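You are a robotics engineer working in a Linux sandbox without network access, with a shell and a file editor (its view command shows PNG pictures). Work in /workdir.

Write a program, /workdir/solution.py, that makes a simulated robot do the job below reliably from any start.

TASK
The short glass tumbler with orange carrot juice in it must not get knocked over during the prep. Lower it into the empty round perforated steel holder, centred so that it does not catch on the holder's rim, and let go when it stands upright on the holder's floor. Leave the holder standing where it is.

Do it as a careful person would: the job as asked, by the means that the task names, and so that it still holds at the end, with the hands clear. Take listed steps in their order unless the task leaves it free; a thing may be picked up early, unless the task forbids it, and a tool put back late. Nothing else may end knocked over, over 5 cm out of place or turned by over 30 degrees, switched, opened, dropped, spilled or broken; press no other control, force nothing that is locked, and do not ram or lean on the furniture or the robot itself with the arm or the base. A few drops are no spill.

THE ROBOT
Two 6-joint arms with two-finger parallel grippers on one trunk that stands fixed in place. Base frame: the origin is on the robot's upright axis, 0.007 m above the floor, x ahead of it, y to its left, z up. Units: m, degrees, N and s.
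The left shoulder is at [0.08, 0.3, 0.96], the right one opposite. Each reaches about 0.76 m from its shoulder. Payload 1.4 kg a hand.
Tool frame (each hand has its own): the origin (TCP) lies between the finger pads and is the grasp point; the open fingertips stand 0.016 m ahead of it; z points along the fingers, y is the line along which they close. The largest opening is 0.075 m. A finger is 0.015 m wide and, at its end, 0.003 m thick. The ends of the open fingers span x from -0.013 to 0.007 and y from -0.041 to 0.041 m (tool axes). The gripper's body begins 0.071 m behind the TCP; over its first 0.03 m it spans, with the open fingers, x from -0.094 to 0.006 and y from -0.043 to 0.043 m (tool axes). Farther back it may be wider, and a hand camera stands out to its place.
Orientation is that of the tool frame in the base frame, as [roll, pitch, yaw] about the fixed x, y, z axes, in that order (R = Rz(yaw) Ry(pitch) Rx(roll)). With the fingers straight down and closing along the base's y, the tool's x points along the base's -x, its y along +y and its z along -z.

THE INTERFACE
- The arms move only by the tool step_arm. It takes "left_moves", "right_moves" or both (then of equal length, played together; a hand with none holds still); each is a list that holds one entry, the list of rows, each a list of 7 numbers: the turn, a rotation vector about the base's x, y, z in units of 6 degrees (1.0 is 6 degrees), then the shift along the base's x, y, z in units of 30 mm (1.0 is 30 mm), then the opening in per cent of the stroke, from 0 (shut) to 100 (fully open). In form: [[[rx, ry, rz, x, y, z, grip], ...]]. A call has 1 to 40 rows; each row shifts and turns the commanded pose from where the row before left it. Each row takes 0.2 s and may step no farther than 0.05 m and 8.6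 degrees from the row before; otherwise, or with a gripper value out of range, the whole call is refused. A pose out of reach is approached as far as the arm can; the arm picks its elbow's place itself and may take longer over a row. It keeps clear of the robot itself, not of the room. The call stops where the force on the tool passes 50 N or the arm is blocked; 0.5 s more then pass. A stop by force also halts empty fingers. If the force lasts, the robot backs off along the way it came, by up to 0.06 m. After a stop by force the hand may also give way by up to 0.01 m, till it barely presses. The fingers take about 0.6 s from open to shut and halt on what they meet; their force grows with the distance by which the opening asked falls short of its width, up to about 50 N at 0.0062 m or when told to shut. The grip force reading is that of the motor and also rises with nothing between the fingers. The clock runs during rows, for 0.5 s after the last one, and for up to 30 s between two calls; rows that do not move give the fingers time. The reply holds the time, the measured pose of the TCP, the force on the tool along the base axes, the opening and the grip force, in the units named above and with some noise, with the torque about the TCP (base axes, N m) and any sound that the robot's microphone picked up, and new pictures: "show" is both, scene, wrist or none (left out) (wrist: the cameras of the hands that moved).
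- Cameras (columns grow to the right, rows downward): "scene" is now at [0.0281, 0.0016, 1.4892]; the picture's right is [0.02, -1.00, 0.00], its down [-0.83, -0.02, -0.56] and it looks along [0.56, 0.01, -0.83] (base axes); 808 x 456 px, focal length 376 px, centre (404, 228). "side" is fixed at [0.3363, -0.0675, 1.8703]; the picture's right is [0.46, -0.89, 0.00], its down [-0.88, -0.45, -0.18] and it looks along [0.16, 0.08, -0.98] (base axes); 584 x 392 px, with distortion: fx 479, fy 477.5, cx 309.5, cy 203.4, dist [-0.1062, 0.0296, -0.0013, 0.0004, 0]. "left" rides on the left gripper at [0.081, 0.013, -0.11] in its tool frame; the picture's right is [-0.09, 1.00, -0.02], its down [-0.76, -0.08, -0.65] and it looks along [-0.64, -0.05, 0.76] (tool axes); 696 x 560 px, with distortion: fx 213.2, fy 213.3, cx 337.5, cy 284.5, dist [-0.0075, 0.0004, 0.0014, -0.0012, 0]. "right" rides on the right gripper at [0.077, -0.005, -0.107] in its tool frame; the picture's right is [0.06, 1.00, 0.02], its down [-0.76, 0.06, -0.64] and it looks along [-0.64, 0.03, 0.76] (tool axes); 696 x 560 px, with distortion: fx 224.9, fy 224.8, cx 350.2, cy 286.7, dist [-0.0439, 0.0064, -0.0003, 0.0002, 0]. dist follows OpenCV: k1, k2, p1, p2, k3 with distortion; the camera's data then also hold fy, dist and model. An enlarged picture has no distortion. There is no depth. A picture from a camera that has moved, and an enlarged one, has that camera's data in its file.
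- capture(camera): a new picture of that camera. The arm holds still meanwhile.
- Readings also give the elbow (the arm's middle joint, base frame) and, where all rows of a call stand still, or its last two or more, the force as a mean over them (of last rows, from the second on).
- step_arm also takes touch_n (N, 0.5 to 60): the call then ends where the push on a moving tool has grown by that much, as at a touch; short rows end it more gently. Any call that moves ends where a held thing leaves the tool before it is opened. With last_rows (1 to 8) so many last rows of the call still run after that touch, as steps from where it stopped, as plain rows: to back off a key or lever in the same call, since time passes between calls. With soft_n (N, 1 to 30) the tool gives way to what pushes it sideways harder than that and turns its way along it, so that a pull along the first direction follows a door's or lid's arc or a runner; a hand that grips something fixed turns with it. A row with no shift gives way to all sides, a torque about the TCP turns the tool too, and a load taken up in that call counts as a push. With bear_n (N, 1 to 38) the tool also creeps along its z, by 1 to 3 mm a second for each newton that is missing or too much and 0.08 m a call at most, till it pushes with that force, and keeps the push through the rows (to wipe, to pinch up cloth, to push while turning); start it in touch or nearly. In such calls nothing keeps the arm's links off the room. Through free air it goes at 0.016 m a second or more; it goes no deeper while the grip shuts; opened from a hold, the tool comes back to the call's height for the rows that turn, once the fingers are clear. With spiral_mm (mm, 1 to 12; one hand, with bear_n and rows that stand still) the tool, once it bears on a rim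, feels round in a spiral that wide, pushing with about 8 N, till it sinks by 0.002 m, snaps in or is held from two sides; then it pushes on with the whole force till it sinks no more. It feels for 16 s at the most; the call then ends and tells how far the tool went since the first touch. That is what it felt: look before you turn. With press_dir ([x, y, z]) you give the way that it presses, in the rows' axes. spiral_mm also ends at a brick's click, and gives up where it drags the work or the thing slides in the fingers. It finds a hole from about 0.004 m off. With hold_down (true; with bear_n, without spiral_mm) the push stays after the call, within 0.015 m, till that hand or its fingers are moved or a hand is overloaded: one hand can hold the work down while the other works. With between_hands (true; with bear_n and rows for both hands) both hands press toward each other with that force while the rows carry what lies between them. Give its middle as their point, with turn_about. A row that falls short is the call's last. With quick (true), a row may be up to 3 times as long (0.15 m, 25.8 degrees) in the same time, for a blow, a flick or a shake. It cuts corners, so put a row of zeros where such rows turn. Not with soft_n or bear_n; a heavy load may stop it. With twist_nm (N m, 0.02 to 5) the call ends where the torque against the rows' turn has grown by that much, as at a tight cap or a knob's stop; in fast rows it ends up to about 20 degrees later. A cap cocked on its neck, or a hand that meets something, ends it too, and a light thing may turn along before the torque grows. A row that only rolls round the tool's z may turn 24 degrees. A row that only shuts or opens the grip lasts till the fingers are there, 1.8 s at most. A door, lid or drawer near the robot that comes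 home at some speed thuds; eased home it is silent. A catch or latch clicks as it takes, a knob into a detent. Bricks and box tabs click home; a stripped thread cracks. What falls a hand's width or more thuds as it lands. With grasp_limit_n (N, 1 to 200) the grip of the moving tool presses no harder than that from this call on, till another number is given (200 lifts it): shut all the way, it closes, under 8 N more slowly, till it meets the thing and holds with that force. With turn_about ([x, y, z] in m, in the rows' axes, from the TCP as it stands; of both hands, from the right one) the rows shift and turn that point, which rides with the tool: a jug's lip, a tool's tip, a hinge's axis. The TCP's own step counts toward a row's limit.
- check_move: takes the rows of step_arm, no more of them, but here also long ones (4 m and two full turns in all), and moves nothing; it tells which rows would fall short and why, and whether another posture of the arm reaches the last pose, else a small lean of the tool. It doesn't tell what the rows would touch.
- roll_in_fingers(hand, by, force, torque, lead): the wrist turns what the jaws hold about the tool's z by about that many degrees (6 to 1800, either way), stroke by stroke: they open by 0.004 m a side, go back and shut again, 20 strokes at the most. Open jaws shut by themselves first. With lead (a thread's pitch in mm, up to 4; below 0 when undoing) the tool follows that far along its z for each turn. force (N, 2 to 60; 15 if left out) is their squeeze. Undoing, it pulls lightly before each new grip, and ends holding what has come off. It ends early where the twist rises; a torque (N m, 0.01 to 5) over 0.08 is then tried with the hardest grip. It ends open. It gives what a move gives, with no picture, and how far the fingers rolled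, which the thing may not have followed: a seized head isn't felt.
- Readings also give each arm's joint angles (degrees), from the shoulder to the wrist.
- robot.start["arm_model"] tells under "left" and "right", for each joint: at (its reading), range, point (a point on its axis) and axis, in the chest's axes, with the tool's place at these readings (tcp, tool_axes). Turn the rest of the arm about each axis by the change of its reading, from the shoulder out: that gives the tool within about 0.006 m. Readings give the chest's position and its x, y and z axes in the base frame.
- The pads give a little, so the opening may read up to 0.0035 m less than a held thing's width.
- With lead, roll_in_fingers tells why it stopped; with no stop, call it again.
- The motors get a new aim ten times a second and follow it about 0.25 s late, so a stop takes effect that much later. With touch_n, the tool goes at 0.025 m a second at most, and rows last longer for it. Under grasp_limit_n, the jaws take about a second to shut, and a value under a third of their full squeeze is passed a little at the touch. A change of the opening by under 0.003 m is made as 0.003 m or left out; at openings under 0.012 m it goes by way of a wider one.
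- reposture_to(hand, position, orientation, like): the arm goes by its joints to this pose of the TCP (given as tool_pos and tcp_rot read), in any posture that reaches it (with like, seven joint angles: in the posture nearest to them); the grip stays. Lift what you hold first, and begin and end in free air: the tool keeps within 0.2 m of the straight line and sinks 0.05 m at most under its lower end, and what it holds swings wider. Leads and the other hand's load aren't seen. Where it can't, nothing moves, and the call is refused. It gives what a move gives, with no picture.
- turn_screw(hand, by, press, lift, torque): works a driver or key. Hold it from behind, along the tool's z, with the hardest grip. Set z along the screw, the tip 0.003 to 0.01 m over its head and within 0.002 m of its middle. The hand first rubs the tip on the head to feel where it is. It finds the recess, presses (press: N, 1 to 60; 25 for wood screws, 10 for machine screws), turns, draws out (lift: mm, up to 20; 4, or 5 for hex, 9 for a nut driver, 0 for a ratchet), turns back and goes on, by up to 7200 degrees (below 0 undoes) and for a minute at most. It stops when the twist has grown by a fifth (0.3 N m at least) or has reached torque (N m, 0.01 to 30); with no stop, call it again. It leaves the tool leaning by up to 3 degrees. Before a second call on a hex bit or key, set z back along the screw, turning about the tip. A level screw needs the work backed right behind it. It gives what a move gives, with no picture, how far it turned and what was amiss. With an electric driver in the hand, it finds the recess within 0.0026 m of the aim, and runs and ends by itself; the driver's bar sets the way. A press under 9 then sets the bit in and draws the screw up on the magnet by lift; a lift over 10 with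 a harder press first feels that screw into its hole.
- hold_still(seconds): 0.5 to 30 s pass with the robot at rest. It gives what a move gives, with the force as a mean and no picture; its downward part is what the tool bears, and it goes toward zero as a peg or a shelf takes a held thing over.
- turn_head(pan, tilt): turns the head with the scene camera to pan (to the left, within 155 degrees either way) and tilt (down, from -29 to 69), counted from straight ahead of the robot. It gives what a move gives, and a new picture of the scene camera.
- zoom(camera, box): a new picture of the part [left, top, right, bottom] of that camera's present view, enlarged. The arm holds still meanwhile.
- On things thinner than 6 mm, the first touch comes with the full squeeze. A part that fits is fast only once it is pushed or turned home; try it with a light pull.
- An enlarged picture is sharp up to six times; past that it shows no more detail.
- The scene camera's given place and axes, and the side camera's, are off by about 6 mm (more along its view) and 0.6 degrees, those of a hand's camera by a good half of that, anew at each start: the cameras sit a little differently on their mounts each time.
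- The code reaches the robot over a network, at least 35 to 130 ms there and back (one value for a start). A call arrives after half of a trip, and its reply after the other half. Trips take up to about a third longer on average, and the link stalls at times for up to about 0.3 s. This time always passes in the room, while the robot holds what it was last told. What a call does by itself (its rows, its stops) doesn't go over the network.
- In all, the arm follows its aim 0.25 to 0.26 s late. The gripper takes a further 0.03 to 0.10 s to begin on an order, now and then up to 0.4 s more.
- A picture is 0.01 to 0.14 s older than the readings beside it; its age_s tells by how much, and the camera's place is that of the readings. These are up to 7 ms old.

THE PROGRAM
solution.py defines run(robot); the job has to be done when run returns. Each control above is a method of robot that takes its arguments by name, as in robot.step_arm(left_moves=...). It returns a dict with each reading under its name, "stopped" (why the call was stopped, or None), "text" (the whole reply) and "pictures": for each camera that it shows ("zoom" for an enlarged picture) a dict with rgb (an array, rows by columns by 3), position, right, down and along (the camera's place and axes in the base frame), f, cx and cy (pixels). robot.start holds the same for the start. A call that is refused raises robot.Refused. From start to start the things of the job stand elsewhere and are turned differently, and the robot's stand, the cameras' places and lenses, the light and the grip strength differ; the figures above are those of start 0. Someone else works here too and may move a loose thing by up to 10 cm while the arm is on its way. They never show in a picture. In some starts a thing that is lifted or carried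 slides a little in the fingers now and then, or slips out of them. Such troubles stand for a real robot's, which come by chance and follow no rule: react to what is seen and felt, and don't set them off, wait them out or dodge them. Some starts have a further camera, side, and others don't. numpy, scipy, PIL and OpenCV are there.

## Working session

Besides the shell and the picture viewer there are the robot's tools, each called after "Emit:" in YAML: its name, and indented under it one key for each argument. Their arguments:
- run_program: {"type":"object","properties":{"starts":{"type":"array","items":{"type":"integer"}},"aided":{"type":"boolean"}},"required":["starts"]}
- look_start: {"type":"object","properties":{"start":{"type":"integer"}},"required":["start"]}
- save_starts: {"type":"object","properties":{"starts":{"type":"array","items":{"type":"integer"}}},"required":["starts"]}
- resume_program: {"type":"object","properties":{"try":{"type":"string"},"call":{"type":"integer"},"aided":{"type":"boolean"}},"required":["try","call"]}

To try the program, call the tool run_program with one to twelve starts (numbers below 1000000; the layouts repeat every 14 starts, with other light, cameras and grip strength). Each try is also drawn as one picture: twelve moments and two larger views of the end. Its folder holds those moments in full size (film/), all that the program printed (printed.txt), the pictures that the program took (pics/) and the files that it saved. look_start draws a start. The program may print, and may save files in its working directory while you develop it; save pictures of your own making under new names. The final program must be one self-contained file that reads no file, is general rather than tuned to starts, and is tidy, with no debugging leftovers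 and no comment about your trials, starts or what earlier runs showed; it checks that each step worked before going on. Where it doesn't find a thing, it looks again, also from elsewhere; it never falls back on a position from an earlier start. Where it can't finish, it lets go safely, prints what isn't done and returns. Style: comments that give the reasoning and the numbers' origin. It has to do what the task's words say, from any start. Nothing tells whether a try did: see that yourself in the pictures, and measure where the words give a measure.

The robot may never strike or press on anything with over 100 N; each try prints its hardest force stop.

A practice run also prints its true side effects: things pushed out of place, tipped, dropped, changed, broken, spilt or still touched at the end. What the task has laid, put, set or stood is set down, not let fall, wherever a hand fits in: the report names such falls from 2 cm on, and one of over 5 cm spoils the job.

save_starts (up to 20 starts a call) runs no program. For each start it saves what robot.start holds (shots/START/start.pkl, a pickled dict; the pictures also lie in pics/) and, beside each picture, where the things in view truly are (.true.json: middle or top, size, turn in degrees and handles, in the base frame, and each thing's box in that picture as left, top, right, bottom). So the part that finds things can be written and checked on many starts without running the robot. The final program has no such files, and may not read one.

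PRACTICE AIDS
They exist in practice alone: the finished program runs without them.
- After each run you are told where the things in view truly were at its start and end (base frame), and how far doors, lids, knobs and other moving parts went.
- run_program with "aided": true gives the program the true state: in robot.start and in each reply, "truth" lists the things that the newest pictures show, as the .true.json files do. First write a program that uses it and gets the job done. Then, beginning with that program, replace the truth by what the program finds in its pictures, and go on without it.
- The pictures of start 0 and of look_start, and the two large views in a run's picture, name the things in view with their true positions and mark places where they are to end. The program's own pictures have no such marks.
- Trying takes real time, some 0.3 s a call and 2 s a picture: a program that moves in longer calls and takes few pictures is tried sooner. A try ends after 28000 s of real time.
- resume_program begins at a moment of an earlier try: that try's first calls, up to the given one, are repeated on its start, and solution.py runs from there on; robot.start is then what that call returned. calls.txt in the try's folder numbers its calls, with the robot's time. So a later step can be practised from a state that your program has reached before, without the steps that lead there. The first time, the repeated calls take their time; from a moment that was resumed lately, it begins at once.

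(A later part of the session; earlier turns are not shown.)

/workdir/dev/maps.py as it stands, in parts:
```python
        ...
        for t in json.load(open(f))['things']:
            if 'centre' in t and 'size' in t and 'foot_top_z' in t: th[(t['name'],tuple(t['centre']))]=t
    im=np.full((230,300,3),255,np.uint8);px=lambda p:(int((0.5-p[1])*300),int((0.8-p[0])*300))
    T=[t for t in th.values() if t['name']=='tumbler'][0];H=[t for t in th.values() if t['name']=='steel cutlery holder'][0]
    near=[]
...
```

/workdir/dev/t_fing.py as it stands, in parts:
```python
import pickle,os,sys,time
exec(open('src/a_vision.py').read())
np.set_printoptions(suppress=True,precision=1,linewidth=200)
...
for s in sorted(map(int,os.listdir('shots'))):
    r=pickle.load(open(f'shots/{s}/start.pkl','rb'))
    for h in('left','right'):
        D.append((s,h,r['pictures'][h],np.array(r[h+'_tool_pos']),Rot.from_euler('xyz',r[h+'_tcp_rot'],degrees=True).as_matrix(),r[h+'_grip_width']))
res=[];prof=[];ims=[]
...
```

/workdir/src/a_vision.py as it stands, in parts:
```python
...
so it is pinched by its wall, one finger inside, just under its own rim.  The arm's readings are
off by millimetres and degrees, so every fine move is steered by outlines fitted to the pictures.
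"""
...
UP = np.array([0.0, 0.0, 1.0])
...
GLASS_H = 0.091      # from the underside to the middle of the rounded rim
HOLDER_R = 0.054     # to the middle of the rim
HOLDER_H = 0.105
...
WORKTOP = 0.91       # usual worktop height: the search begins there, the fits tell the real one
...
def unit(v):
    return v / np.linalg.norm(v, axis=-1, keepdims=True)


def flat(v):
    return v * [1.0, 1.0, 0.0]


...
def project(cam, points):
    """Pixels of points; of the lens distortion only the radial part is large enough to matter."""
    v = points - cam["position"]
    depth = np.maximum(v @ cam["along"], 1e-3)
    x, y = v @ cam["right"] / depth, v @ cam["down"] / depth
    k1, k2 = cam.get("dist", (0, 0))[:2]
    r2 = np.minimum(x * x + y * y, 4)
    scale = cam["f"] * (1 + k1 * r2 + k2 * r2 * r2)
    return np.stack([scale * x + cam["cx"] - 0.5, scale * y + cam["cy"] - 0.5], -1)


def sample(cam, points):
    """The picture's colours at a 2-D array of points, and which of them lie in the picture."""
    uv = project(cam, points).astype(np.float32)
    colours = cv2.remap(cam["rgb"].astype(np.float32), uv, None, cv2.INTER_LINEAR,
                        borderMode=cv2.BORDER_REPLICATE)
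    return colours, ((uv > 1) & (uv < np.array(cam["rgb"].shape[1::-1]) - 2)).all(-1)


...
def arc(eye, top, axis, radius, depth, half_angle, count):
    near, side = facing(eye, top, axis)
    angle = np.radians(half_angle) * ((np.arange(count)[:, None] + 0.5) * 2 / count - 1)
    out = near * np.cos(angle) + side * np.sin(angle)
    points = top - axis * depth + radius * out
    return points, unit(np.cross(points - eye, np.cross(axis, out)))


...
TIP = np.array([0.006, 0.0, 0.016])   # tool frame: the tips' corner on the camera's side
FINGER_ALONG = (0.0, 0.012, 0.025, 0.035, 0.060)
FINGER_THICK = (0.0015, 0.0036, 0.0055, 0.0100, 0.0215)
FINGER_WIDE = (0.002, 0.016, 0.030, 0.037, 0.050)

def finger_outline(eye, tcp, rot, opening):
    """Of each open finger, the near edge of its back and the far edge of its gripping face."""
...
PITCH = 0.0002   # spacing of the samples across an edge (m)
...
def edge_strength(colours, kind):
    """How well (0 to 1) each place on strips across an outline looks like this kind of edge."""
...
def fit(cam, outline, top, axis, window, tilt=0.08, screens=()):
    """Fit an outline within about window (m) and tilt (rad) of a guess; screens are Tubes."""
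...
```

View /workdir/my/p.png

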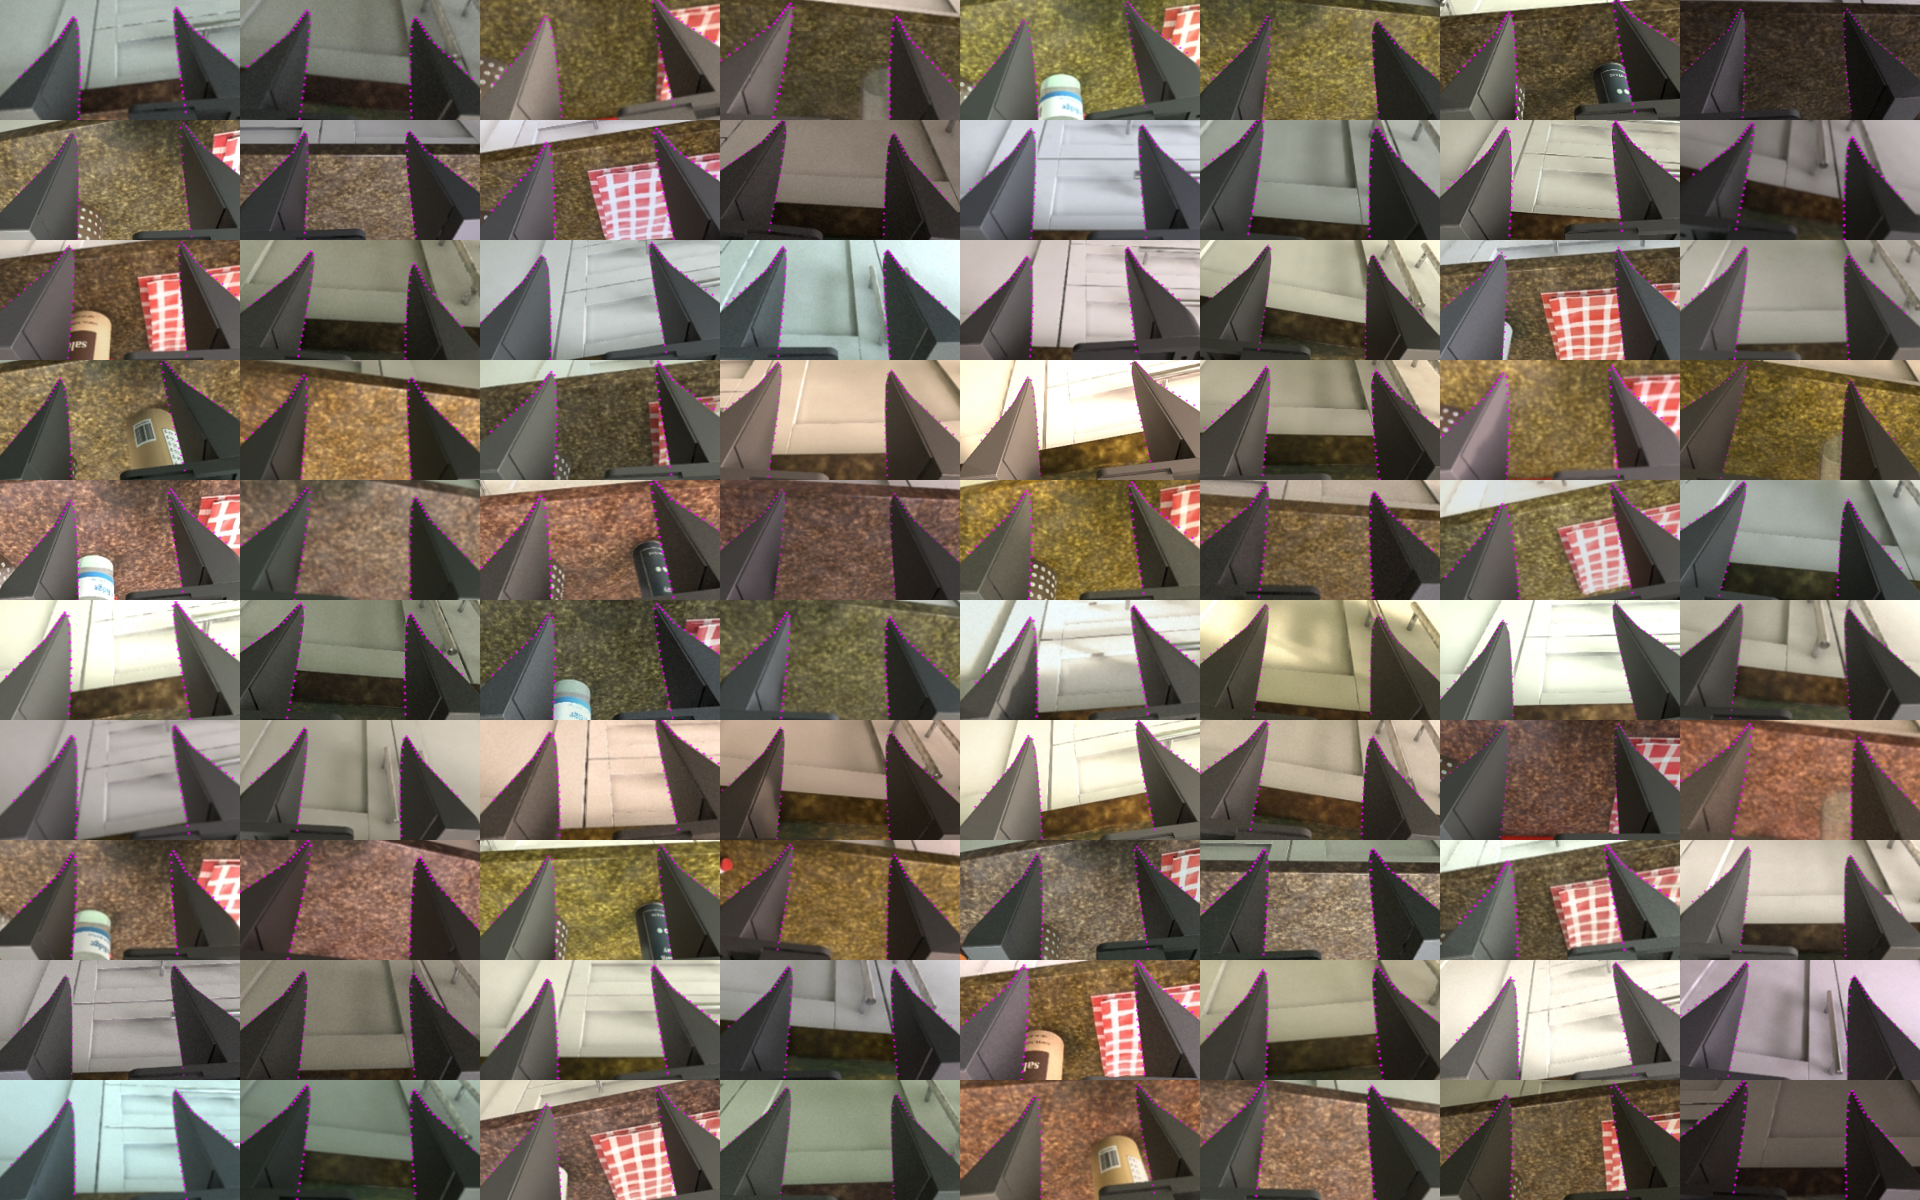

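```bash
cd /workdir && cat > dev/t_fing2.py <<'E'
import pickle,os,sys,time
exec(open('src/a_vision.py').read())
np.set_printoptions(suppress=True,precision=1,linewidth=200)
D=[]
for s in sorted(map(int,os.listdir('shots'))):
    r=pickle.load(open(f'shots/{s}/start.pkl','rb'))
    for h in('left','right'):
        D.append((s,h,r['pictures'][h],np.array(r[h+'_tool_pos']),Rot.from_euler('xyz',r[h+'_tcp_rot'],degrees=True).as_matrix(),r[h+'_grip_width']))
FINGER_ALONG=np.array([0,.012,.024,.030,.06]);FINGER_THICK=np.array([.0022,.0042,.006,.0085,.0205]);FINGER_WIDE=np.array([.003,.019,.029,.033,.051])
sv=np.linspace(0.001,.06,60);B=np.array([np.interp(sv,FINGER_ALONG,e) for e in np.eye(5)]).T
for it in range(6):
    fs=[fit(c,lambda e,t,a:finger_outline(e,t,R,w),p,R[:,2],0.016,0) for s,h,c,p,R,w in D]
    res=np.array([[*(d[4].T@(f.top-d[3])*1e3),f.score*100] for d,f in zip(D,fs)]);mean=res.mean(0)[:3]*1e-3*(it<5)
    prof=[];av=0
    for (s,h,c,p,R,w),f in zip(D,fs):
        offs=np.arange(-25,26)[:,None]*PITCH;top=f.top-R@mean
        prof.append([edge_strength(sample(c,P[:,None]+R[:,1]*(1 if i<2 else -1)*offs)[0],k) for i,(P,m,k) in enumerate(finger_outline(c['position'],top,R,w))])
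        y,z=np.meshgrid(np.arange(-0.07,0.07,0.0001),np.arange(0.026,-0.05,-0.0001))
        av=av+sample(c,top+np.stack([0*y+.006,y,z],-1)@R.T)[0]/80
    prof=np.array(prof).mean(0)
    def pk(A):
        i=A[:,15:36].argmax(1)+15;r=np.arange(len(A));a,b,c=A[r,i-1],A[r,i],A[r,i+1];return (i-25+np.clip(.5*(a-c)/(a-2*b+c),-1,1))*PITCH
    print(res.mean(0),res.std(0),res.min(0)[3],FINGER_THICK*1e3,FINGER_WIDE*1e3)
    FINGER_THICK=FINGER_THICK+np.linalg.lstsq(B[2:],pk(prof[0]+prof[2])[2:],rcond=None)[0]
    FINGER_WIDE=FINGER_WIDE-3*np.linalg.lstsq(B[2:],pk(prof[1]+prof[3])[2:],rcond=None)[0]
im=np.clip(av[:,:,::-1]*1.4,0,255).astype(np.uint8).copy()
for sg in(1,-1):
    for s,t in [*zip(FINGER_ALONG,FINGER_THICK),*zip(FINGER_ALONG,0*FINGER_THICK)]: cv2.circle(im,(int((sg*(.0375+t)+.07)*1e4),int((.01+s)*1e4)),2,(0,255,255),-1)
cv2.imwrite('my/p.png',im)
E
time python dev/t_fing2.py
```

```text
[-0.  -0.1  1.1 50.2] [3.5 2.2 3.3 2.6] 42.29252989939115 [ 2.2  4.2  6.   8.5 20.5] [ 3. 19. 29. 33. 51.]
[-0.1 -0.1  0.5 50.8] [3.5 2.2 3.4 2.7] 42.80961007231816 [ 2.5  4.6  6.7  8.3 21.1] [ 6.  20.1 29.  32.5 52.1]
[-0.1 -0.1  0.2 50.8] [3.5 2.2 3.3 2.7] 42.75035952633156 [ 2.5  4.7  6.7  8.3 21.1] [ 7.9 20.5 28.9 32.4 52.5]
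[-0.  -0.1  0.1 50.8] [3.5 2.2 3.3 2.7] 42.81804835415822 [ 2.5  4.7  6.7  8.3 21.1] [ 8.8 20.6 28.9 32.3 52.6]
[-0.  -0.1  0.  50.8] [3.5 2.2 3.3 2.7] 42.74097425099478 [ 2.5  4.7  6.7  8.3 21.1] [ 9.2 20.7 28.9 32.3 52.7]
[-0.  -0.1 -0.  50.8] [3.5 2.2 3.3 2.7] 42.819923614431836 [ 2.5  4.7  6.7  8.3 21.1] [ 9.4 20.7 28.9 32.3 52.7]
real	0m57.347s
user	1m21.180s
sys	0m4.028s
```

View /workdir/my/p.png

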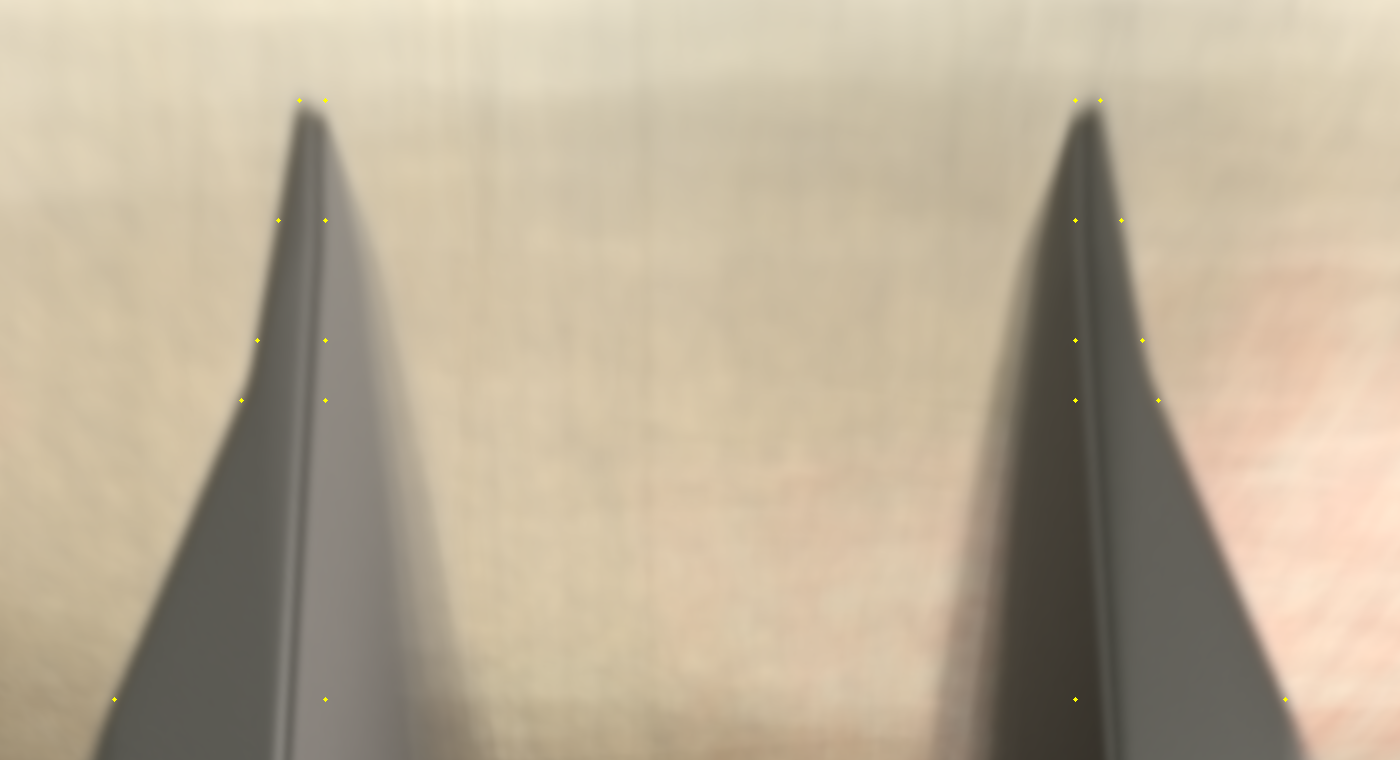

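```bash
cd /workdir && python - <<'E'
s=open('src/a_vision.py').read()
s=s.replace("(0.0, 0.012, 0.025, 0.035, 0.060)","(0.0, 0.012, 0.024, 0.030, 0.060)").replace("(0.0015, 0.0036, 0.0055, 0.0100, 0.0215)","(0.0025, 0.0047, 0.0067, 0.0083, 0.0211)").replace("(0.002, 0.016, 0.030, 0.037, 0.050)","(0.009, 0.0207, 0.029, 0.0323, 0.0527)")
open('src/a_vision.py','w').write(s)
E
cat > src/b_search.py <<'E'


# ---------------------------------------------------------------- searching the worktop

CELL = 0.003     # of maps over the part of the worktop that an arm can reach (m)
MAP = np.stack(np.meshgrid(np.arange(0.27, 0.86, CELL), np.arange(-0.6, 0.6, CELL), [0.0],
                           indexing="ij"), -1)[:, :, 0]


def ring_mean(values, inner, outer):
    n = int(outer / CELL)
    radius = np.hypot(*np.mgrid[-n:n + 1, -n:n + 1]) * CELL
    ring = ((radius >= inner) & (radius <= outer)).astype(np.float32)
    return cv2.filter2D(values, -1, ring / ring.sum())


def peaks(score, height, count):
    top = np.argwhere((score == ndi.maximum_filter(score, 21)) & (score > 0))
    top = sorted(map(tuple, top), key=lambda cell: -score[cell])
    return [MAP[cell] + height * UP for cell in top[:count]]


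def glass_guesses(cam):
    """Places of orange blobs of the juice's size, the best first."""
    colours, inside = sample(cam, MAP + (WORKTOP + 0.035) * UP)
    red, green, blue = np.moveaxis(colours, -1, 0)
    orange = np.maximum(np.minimum(red - green, green - blue), 0)   # neither red nor yellow
    score = ring_mean(orange, 0, 0.028) - ring_mean(orange, 0.05, 0.065)
    return peaks(score * inside, WORKTOP + GLASS_H, 3)


def holder_guesses(cam):
    """Places of circles of the rim's size that are greyer inside than outside, the best first."""
    colours, inside = sample(cam, MAP + (WORKTOP + HOLDER_H) * UP)
    log = np.log(colours + 12)
    tint = log.max(-1) - log.min(-1)
    slopes = [[ndi.gaussian_filter(layer, 0.8, order=order) for order in ((1, 0), (0, 1))]
              for layer in (log.mean(-1), 2 * tint)]
    circle = 0
    for angle in np.arange(32) * np.pi / 16:
        c, s = np.cos(angle), np.sin(angle)
        radial = sum(abs(c * gx + s * gy) for gx, gy in slopes)
        along = sum(abs(c * gy - s * gx) for gx, gy in slopes)
        fits = ndi.maximum_filter((radial - along) / (radial + along + 0.05), 2)
        circle += ndi.shift(fits, -HOLDER_R / CELL * np.array([c, s]), order=0) / 32
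    grey = ring_mean(tint, 0.06, 0.07) - ring_mean(tint, 0, 0.048)
    return peaks((circle + np.minimum(grey, 0.2)) * inside, WORKTOP + HOLDER_H, 5)
E
cat > dev/t_det.py <<'E'
import pickle,os,sys,time,json,glob
exec(open('src/a_vision.py').read()+open('src/b_search.py').read())
np.set_printoptions(suppress=True,precision=2,linewidth=200)
D=[]
for s in sorted(map(int,os.listdir('shots'))):
    r=pickle.load(open(f'shots/{s}/start.pkl','rb'));th={}
    for f in glob.glob(f'shots/{s}/pics/*.true.json'):
        for t in json.load(open(f))['things']: th[t['name']]=t
    D.append((s,r['pictures']['scene'],th))
pk=peaks
def peaks(score,h,n):
    global SC
    o=pk(score,h,n);SC=np.sort(score[(score==ndi.maximum_filter(score,21))])[::-1][:3];return o
for s,c,th in D:
    out=[]
    for fn,nm in((glass_guesses,'tumbler'),(holder_guesses,'steel cutlery holder')):
        g=fn(c);d=[np.linalg.norm((p-th[nm]['centre'])[:2]) for p in g];out+=[np.argmin(d),'%3.0f'%(min(d)*1e3),SC]
    print(s,*out)
E
time python dev/t_det.py
cat > dev/t_unw.py <<'E'
import pickle,os,sys,time,json,glob
exec(open('src/a_vision.py').read()+open('src/b_search.py').read())
np.set_printoptions(suppress=True,precision=1,linewidth=200)
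ims=[]
for f in sorted(glob.glob('runs/005*/sH.pkl')):
    e=[]
    for ff,nm,ol,H in((f.replace('sH','sT'),'tumbler',glass_outline,GLASS_H),(f,'steel cutlery holder',holder_outline,HOLDER_H)):
        c=pickle.load(open(ff,'rb'));t={t['name']:t for t in c['truth']}[nm];T=np.r_[t['centre'][:2],t['foot_top_z'][0]+H]
        F=fit(c,ol,T+[0.012,-0.01,0.01],UP,0.03,0.015);ray=unit(T-c['position']);e+=[(F.top-T)*1e3,'along %.1f sc %.2f tilt %.1f'%((F.top-T)@ray*1e3,F.score,np.degrees(np.arccos(F.axis[2])))]
    print(*e)
    P=np.array([arc(c['position'],F.top,F.axis,0.0545,d,60,240)[0] for d in np.arange(0,0.105,0.0005)])
    ims.append(sample(c,P)[0][:,:,::-1])
cv2.imwrite('my/p.png',np.hstack(ims))
E
python dev/t_unw.py
```

```text
0 1   9 [37.73 36.77 24.74] 0   6 [0.97 0.65 0.54]
1 0   9 [73.36 48.39 31.93] 0   7 [0.95 0.64 0.61]
2 1  10 [43.57 38.78 19.15] 0  10 [0.99 0.66 0.66]
3 0   8 [70.62 44.89 25.38] 0  16 [0.86 0.69 0.64]
4 1  29 [37.59 15.56 15.01] 0   9 [0.97 0.65 0.64]
5 1  14 [37.15 34.28 15.83] 0   8 [0.98 0.64 0.62]
6 0   6 [52.88 17.63 14.1 ] 0  11 [0.87 0.69 0.64]
7 1   7 [50.72 47.46 35.34] 0   8 [0.96 0.7  0.66]
8 0   5 [52.36 47.13 24.76] 0   5 [0.9  0.65 0.63]
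9 0  23 [40.09 16.96 12.97] 1   7 [0.94 0.89 0.66]
10 0   8 [29.29 17.97 14.93] 0   1 [0.93 0.69 0.57]
11 1   1 [51.82 51.71 22.62] 0  10 [0.99 0.81 0.77]
12 0 362 [39.89 26.71 21.63] 0  19 [0.84 0.67 0.64]
13 0   8 [68.84 41.01 17.45] 0   8 [0.97 0.68 0.65]
14 0  18 [59.94 49.3  37.04] 0  10 [0.97 0.7  0.7 ]
15 0  18 [57.71 45.93 29.9 ] 0  10 [1.01 0.68 0.67]
16 0  20 [43.55 42.59 24.37] 0  25 [0.87 0.59 0.58]
17 0   9 [45.03 38.96 19.87] 0  12 [0.84 0.66 0.65]
18 0  20 [47.74 45.31 16.67] 0  17 [0.93 0.65 0.64]
19 0  26 [50.85 32.9  15.2 ] 0   9 [0.93 0.62 0.56]
1400 1   9 [40.9  38.82 22.47] 0  16 [0.86 0.67 0.6 ]
1402 0  16 [62.25 54.64 33.46] 0   5 [1.   0.67 0.61]
1406 2 266 [21.58 19.19 18.64] 0  29 [0.93 0.71 0.64]
1407 1   7 [31.92 22.88 22.61] 0   8 [0.95 0.64 0.6 ]
1409 0  29 [20.93 17.88 15.34] 1   9 [0.97 0.92 0.65]
1410 0  23 [41.31 39.33 14.46] 0  18 [0.95 0.74 0.65]
2800 0  22 [45.9  37.71 20.56] 0  11 [0.95 0.69 0.67]
2801 1  30 [42.98 37.19 21.29] 0   6 [1.02 0.7  0.64]
2802 1  16 [28.07 18.16 16.15] 0  13 [0.89 0.69 0.65]
2803 0  13 [34.56 29.18 13.8 ] 0  14 [0.89 0.68 0.67]
2804 2 350 [31.93 14.2  14.02] 0  27 [0.84 0.62 0.59]
2805 0   5 [59.69 53.42 29.96] 0  11 [0.91 0.64 0.63]
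2806 2  28 [23.7  19.58 18.92] 0  14 [0.87 0.6  0.58]
2807 1  23 [44.61 37.58 24.36] 0  15 [0.97 0.69 0.64]
2808 0   8 [59.82 53.59 28.9 ] 0   9 [0.97 0.68 0.67]
2809 0  16 [58.32 18.91 12.  ] 1   7 [0.96 0.89 0.67]
2810 1 257 [20.41 19.88 19.04] 0   6 [0.9  0.64 0.64]
2811 0  13 [58.27 30.62 18.86] 0   4 [0.97 0.77 0.68]
2812 1  29 [46.18 43.79 23.55] 0  41 [0.8  0.65 0.62]
2813 1  20 [34.21 18.46 16.28] 0  12 [1.01 0.62 0.6 ]
[ 7.9 -0.8 -2.4] along 7.3 sc 0.62 tilt 0.6 [ 1.2 -4.2  2.4] along -1.6 sc 0.66 tilt 0.4
[-2.3 -6.3 10.9] along -9.1 sc 0.63 tilt 0.7 [-4.  -7.4 13.7] along -13.3 sc 0.58 tilt 0.5
[-8.5 -1.8  5.8] along -10.0 sc 0.66 tilt 0.2 [-9.6 -3.1  9.6] along -13.8 sc 0.60 tilt 0.5
[-4.  -2.8  8.2] along -8.9 sc 0.61 tilt 0.8 [-6.6 -4.9 10. ] along -12.6 sc 0.60 tilt 0.3
[1.6 5.2 1.6] along -0.8 sc 0.50 tilt 0.9 [-1.2  5.5  7. ] along -6.6 sc 0.59 tilt 0.5
[-7.1  5.7 -4. ] along -3.7 sc 0.61 tilt 0.9 [-9.2  3.4  1.2] along -7.2 sc 0.53 tilt 0.7
real	0m4.605s
user	0m4.700s
sys	0m0.060s
[ WARN:0@1.692] global loadsave.cpp:1063 imwrite_ Unsupported depth image for selected encoder is fallbacked to CV_8U.
```

View /workdir/my/p.png

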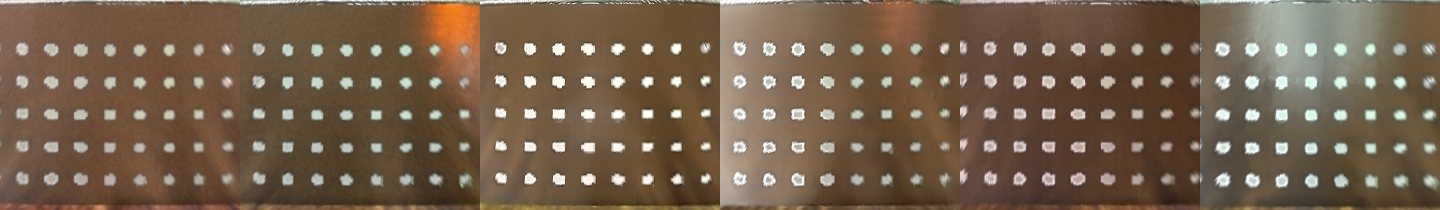

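```bash
cd /workdir && cat > dev/t_crop.py <<'E'
exec(open('dev/t_det.py').read().split('pk=peaks')[0])
ims=[]
for s,c,th in D:
    u,v=project(c,np.array(th['tumbler']['centre'])).astype(int)
    im=cv2.resize(cv2.copyMakeBorder(c['rgb'][:,:,::-1],50,50,50,50,0)[v+5:v+95,u+5:u+95],(180,180));cv2.putText(im,str(s),(3,15),0,.5,(255,255,255))
    col=sample(c,(np.array(th['tumbler']['centre'])-0.01*UP)[None,None])[0][0,0].astype(int);cv2.putText(im,str(col),(3,170),0,.5,(255,255,255));ims.append(im)
cv2.imwrite('my/p.png',np.vstack([np.hstack(ims[i:i+10]) for i in range(0,40,10)]))
E
python dev/t_crop.py
```

```text
(no output)
```

View /workdir/my/p.png

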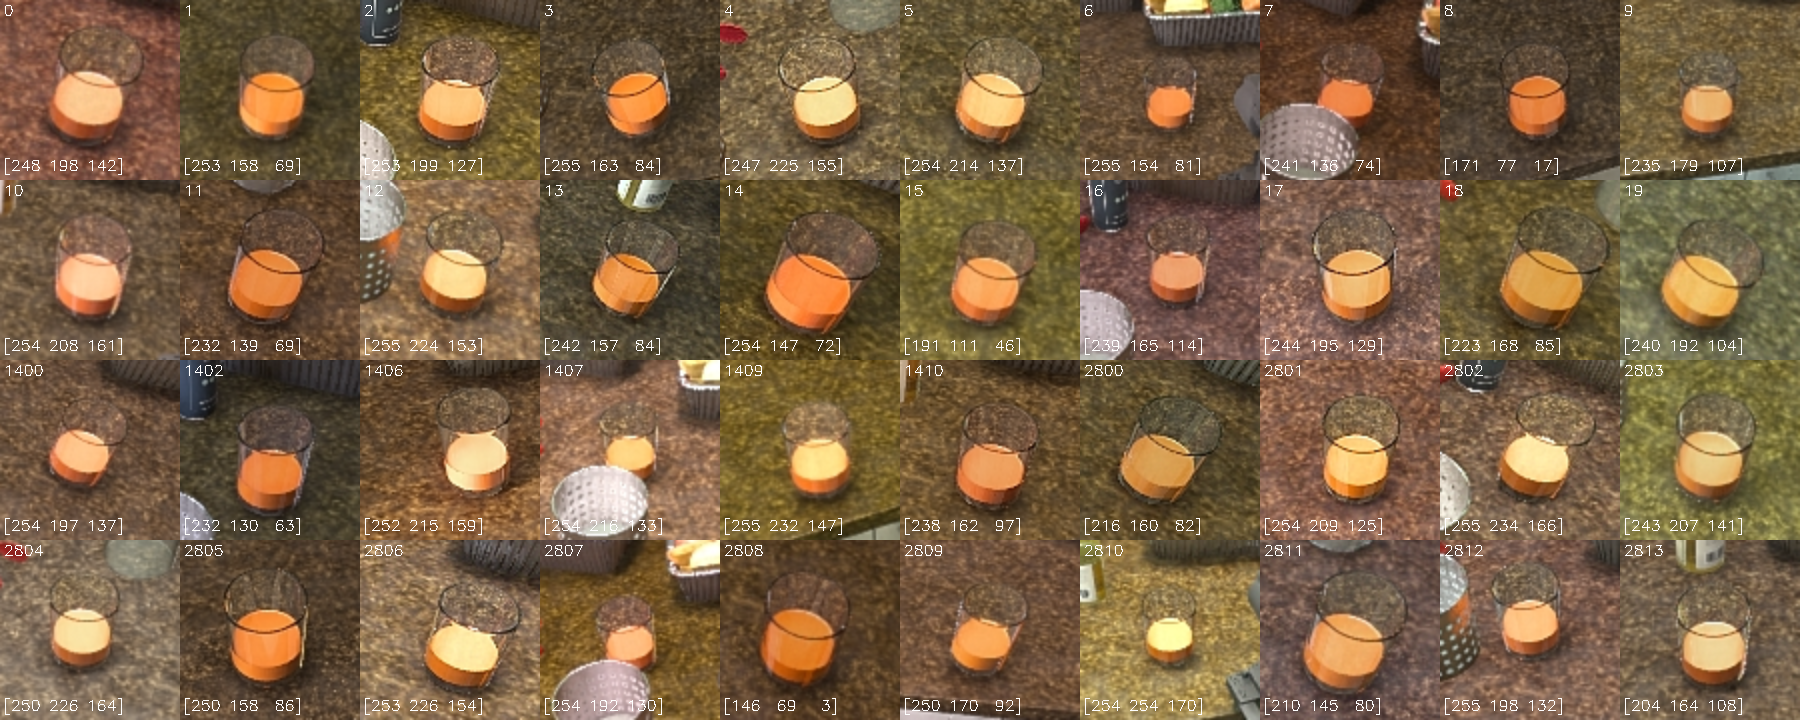

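```bash
cd /workdir && cat > src/b_search.py <<'E'


# ---------------------------------------------------------------- searching the worktop

CELL = 0.003     # of maps over the part of the worktop that an arm can reach (m)
MAP = np.stack(np.meshgrid(np.arange(0.27, 0.86, CELL), np.arange(-0.6, 0.6, CELL), [0.0],
                           indexing="ij"), -1)[:, :, 0]


def ring_mean(values, inner, outer):
    n = int(outer / CELL)
    radius = np.hypot(*np.mgrid[-n:n + 1, -n:n + 1]) * CELL
    ring = ((radius >= inner) & (radius <= outer)).astype(np.float32)
    return cv2.filter2D(values, -1, ring / ring.sum())


def roundness(layers, radius):
    """For each cell, how well (up to 1) the layers' edges follow a circle round it."""
    slopes = [[ndi.gaussian_filter(layer, 0.8, order=order) for order in ((1, 0), (0, 1))]
              for layer in layers]
    total = 0
    for angle in np.arange(32) * np.pi / 16:
        c, s = np.cos(angle), np.sin(angle)
        radial = sum(abs(c * gx + s * gy) for gx, gy in slopes)
        along = sum(abs(c * gy - s * gx) for gx, gy in slopes)
        follows = ndi.maximum_filter((radial - along) / (radial + along + 0.05), 2)
        total += ndi.shift(follows, -radius / CELL * np.array([c, s]), order=0) / 32
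    return total


def peaks(score, height, count=5):
    top = np.argwhere((score == ndi.maximum_filter(score, 21)) & (score > 0))
    top = sorted(map(tuple, top), key=lambda cell: -score[cell])
    return [MAP[cell] + height * UP for cell in top[:count]]


def orangeness(colours):
    """High for orange, nought for red, yellow and grey."""
    return np.maximum(-np.diff(colours, axis=-1).max(-1), 0)


def glass_guesses(cam):
    """Places with a bright, warm disc (the juice's top, which may burn out to yellow) over an
    orange side, the best first.  The juice stands from 0.012 to 0.04 m above the worktop."""
    colours, inside = sample(cam, MAP + (WORKTOP + 0.04) * UP)
    warm = np.clip(3 * (colours[..., 0] - colours[..., 2]), 0, colours[..., 0]) / 200
    disc = ring_mean(warm, 0, 0.027) - ring_mean(warm, 0.04, 0.055)
    wall = MAP + 0.035 * unit(flat(cam["position"] - MAP)) + (WORKTOP + 0.026) * UP
    side = ring_mean(orangeness(sample(cam, wall)[0]), 0, 0.012) / 200
    score = roundness([warm], 0.032) + np.minimum(disc, 0.3) + np.minimum(side, 0.25)
    return peaks(score * inside, WORKTOP + GLASS_H)


def holder_guesses(cam):
    """Places with a circle of the rim's size that is greyer inside than out, the best first."""
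    colours, inside = sample(cam, MAP + (WORKTOP + HOLDER_H) * UP)
    log = np.log(colours + 12)
    tint = log.max(-1) - log.min(-1)
    grey = ring_mean(tint, 0.06, 0.07) - ring_mean(tint, 0, 0.048)
    score = roundness([log.mean(-1), 2 * tint], HOLDER_R) + np.minimum(grey, 0.2)
    return peaks(score * inside, WORKTOP + HOLDER_H)


def near_wall(cam, found, radius, depths):
    """The near third of a thing's wall, unrolled: a row for each depth, a column a degree."""
    rows = [arc(cam["position"], found.top, found.axis, radius, d, 60, 120)[0] for d in depths]
    return sample(cam, np.array(rows))[0]


def has_juice(cam, found):
    """Juice, seen through the lower half of the wall, is far redder than blue."""
    colours = near_wall(cam, found, 0.035, np.arange(0.03, 0.078, 0.002))
    return np.percentile(colours[..., 0] - colours[..., 2], 75) > 70


def is_perforated(cam, found):
    """The holes repeat every 15 degrees round the wall, which tells the holder from any cup."""
    wall = near_wall(cam, found, HOLDER_R, np.arange(0.015, 0.095, 0.001)).mean(-1)
    wall -= ndi.uniform_filter1d(wall, 15, axis=1)
    return np.corrcoef(wall[:, 15:].ravel(), wall[:, :-15].ravel())[0, 1] > 0.4
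E
sed -i 's/def peaks(score,h,n)/def peaks(score,h,n=5)/' dev/t_det.py; python dev/t_det.py | cut -c1-32 | paste - - - -
cat >> dev/t_unw.py <<'E'
for f in sorted(glob.glob('runs/005*/sH.pkl')):
    c=pickle.load(open(f,'rb'));t={t['name']:t for t in c['truth']}['steel cutlery holder'];T=np.r_[t['centre'][:2],t['foot_top_z'][0]+HOLDER_H]
    F=fit(c,holder_outline,T,UP,0.03,0.015)
    wall = near_wall(c, F, HOLDER_R, np.arange(0.015, 0.095, 0.001)).mean(-1)
    wall -= ndi.uniform_filter1d(wall, 15, axis=1)
    print(np.corrcoef(wall[:, 15:].ravel(), wall[:, :-15].ravel())[0, 1])
E
python dev/t_unw.py 2>&1 | tail -6
```

```text
0 0   8 [1.15 0.81 0.8 ] 0   6 [	1 0   6 [1.14 0.79 0.77] 0   7 [	2 0   3 [1.13 0.87 0.86] 0  10 [	3 0   6 [1.16 0.77 0.76] 0  16 [
4 0   9 [1.2  0.86 0.75] 0   9 [	5 0   2 [1.18 0.83 0.76] 0   8 [	6 0   4 [1.11 0.79 0.72] 0  11 [	7 0  11 [0.98 0.8  0.76] 0   8 [
8 0   7 [1.13 0.79 0.76] 0   5 [	9 0  16 [1.18 0.75 0.75] 1   7 [	10 0   4 [1.05 0.69 0.67] 0   1 	11 0   5 [1.15 0.75 0.74] 0  10 
12 0   9 [1.18 0.82 0.8 ] 0  19 	13 0   4 [1.16 0.8  0.77] 0   8 	14 0  12 [1.14 0.75 0.74] 0  10 	15 0  16 [1.19 0.86 0.78] 0  10 
16 0  24 [1.06 0.79 0.78] 0  25 	17 0   9 [1.1  0.78 0.77] 0  12 	18 0  17 [1.14 0.74 0.72] 0  17 	19 0  10 [1.18 0.75 0.74] 0   9 
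1400 0  15 [1.12 0.78 0.78] 0  1	1402 0  10 [1.14 0.92 0.85] 0   	1406 0  30 [1.07 0.78 0.76] 0  2	1407 0   3 [0.96 0.87 0.84] 0   
1409 0   9 [1.1  0.74 0.72] 1   	1410 0  20 [1.18 0.76 0.76] 0  1	2800 0  17 [1.14 0.81 0.73] 0  1	2801 0  12 [1.15 0.88 0.87] 0   
2802 0  14 [1.17 0.86 0.77] 0  1	2803 0   6 [1.12 0.79 0.75] 0  1	2804 0  18 [1.12 0.84 0.81] 0  2	2805 0   5 [1.16 0.81 0.77] 0  1
2806 0  16 [1.17 0.82 0.81] 0  1	2807 0  20 [1.02 0.82 0.8 ] 0  1	2808 0  11 [1.19 0.78 0.78] 0   	2809 0  10 [1.12 0.84 0.67] 1   
2810 0   9 [1.17 0.8  0.75] 0   	2811 0   7 [1.16 0.72 0.66] 0   	2812 0  35 [1.04 0.83 0.79] 0  4	2813 0  13 [1.14 0.75 0.75] 0  1
0.9290956513462548
0.9315812437305708
0.8903834598800592
0.8693982119051267
0.9049372170086247
0.9219500148883591
```

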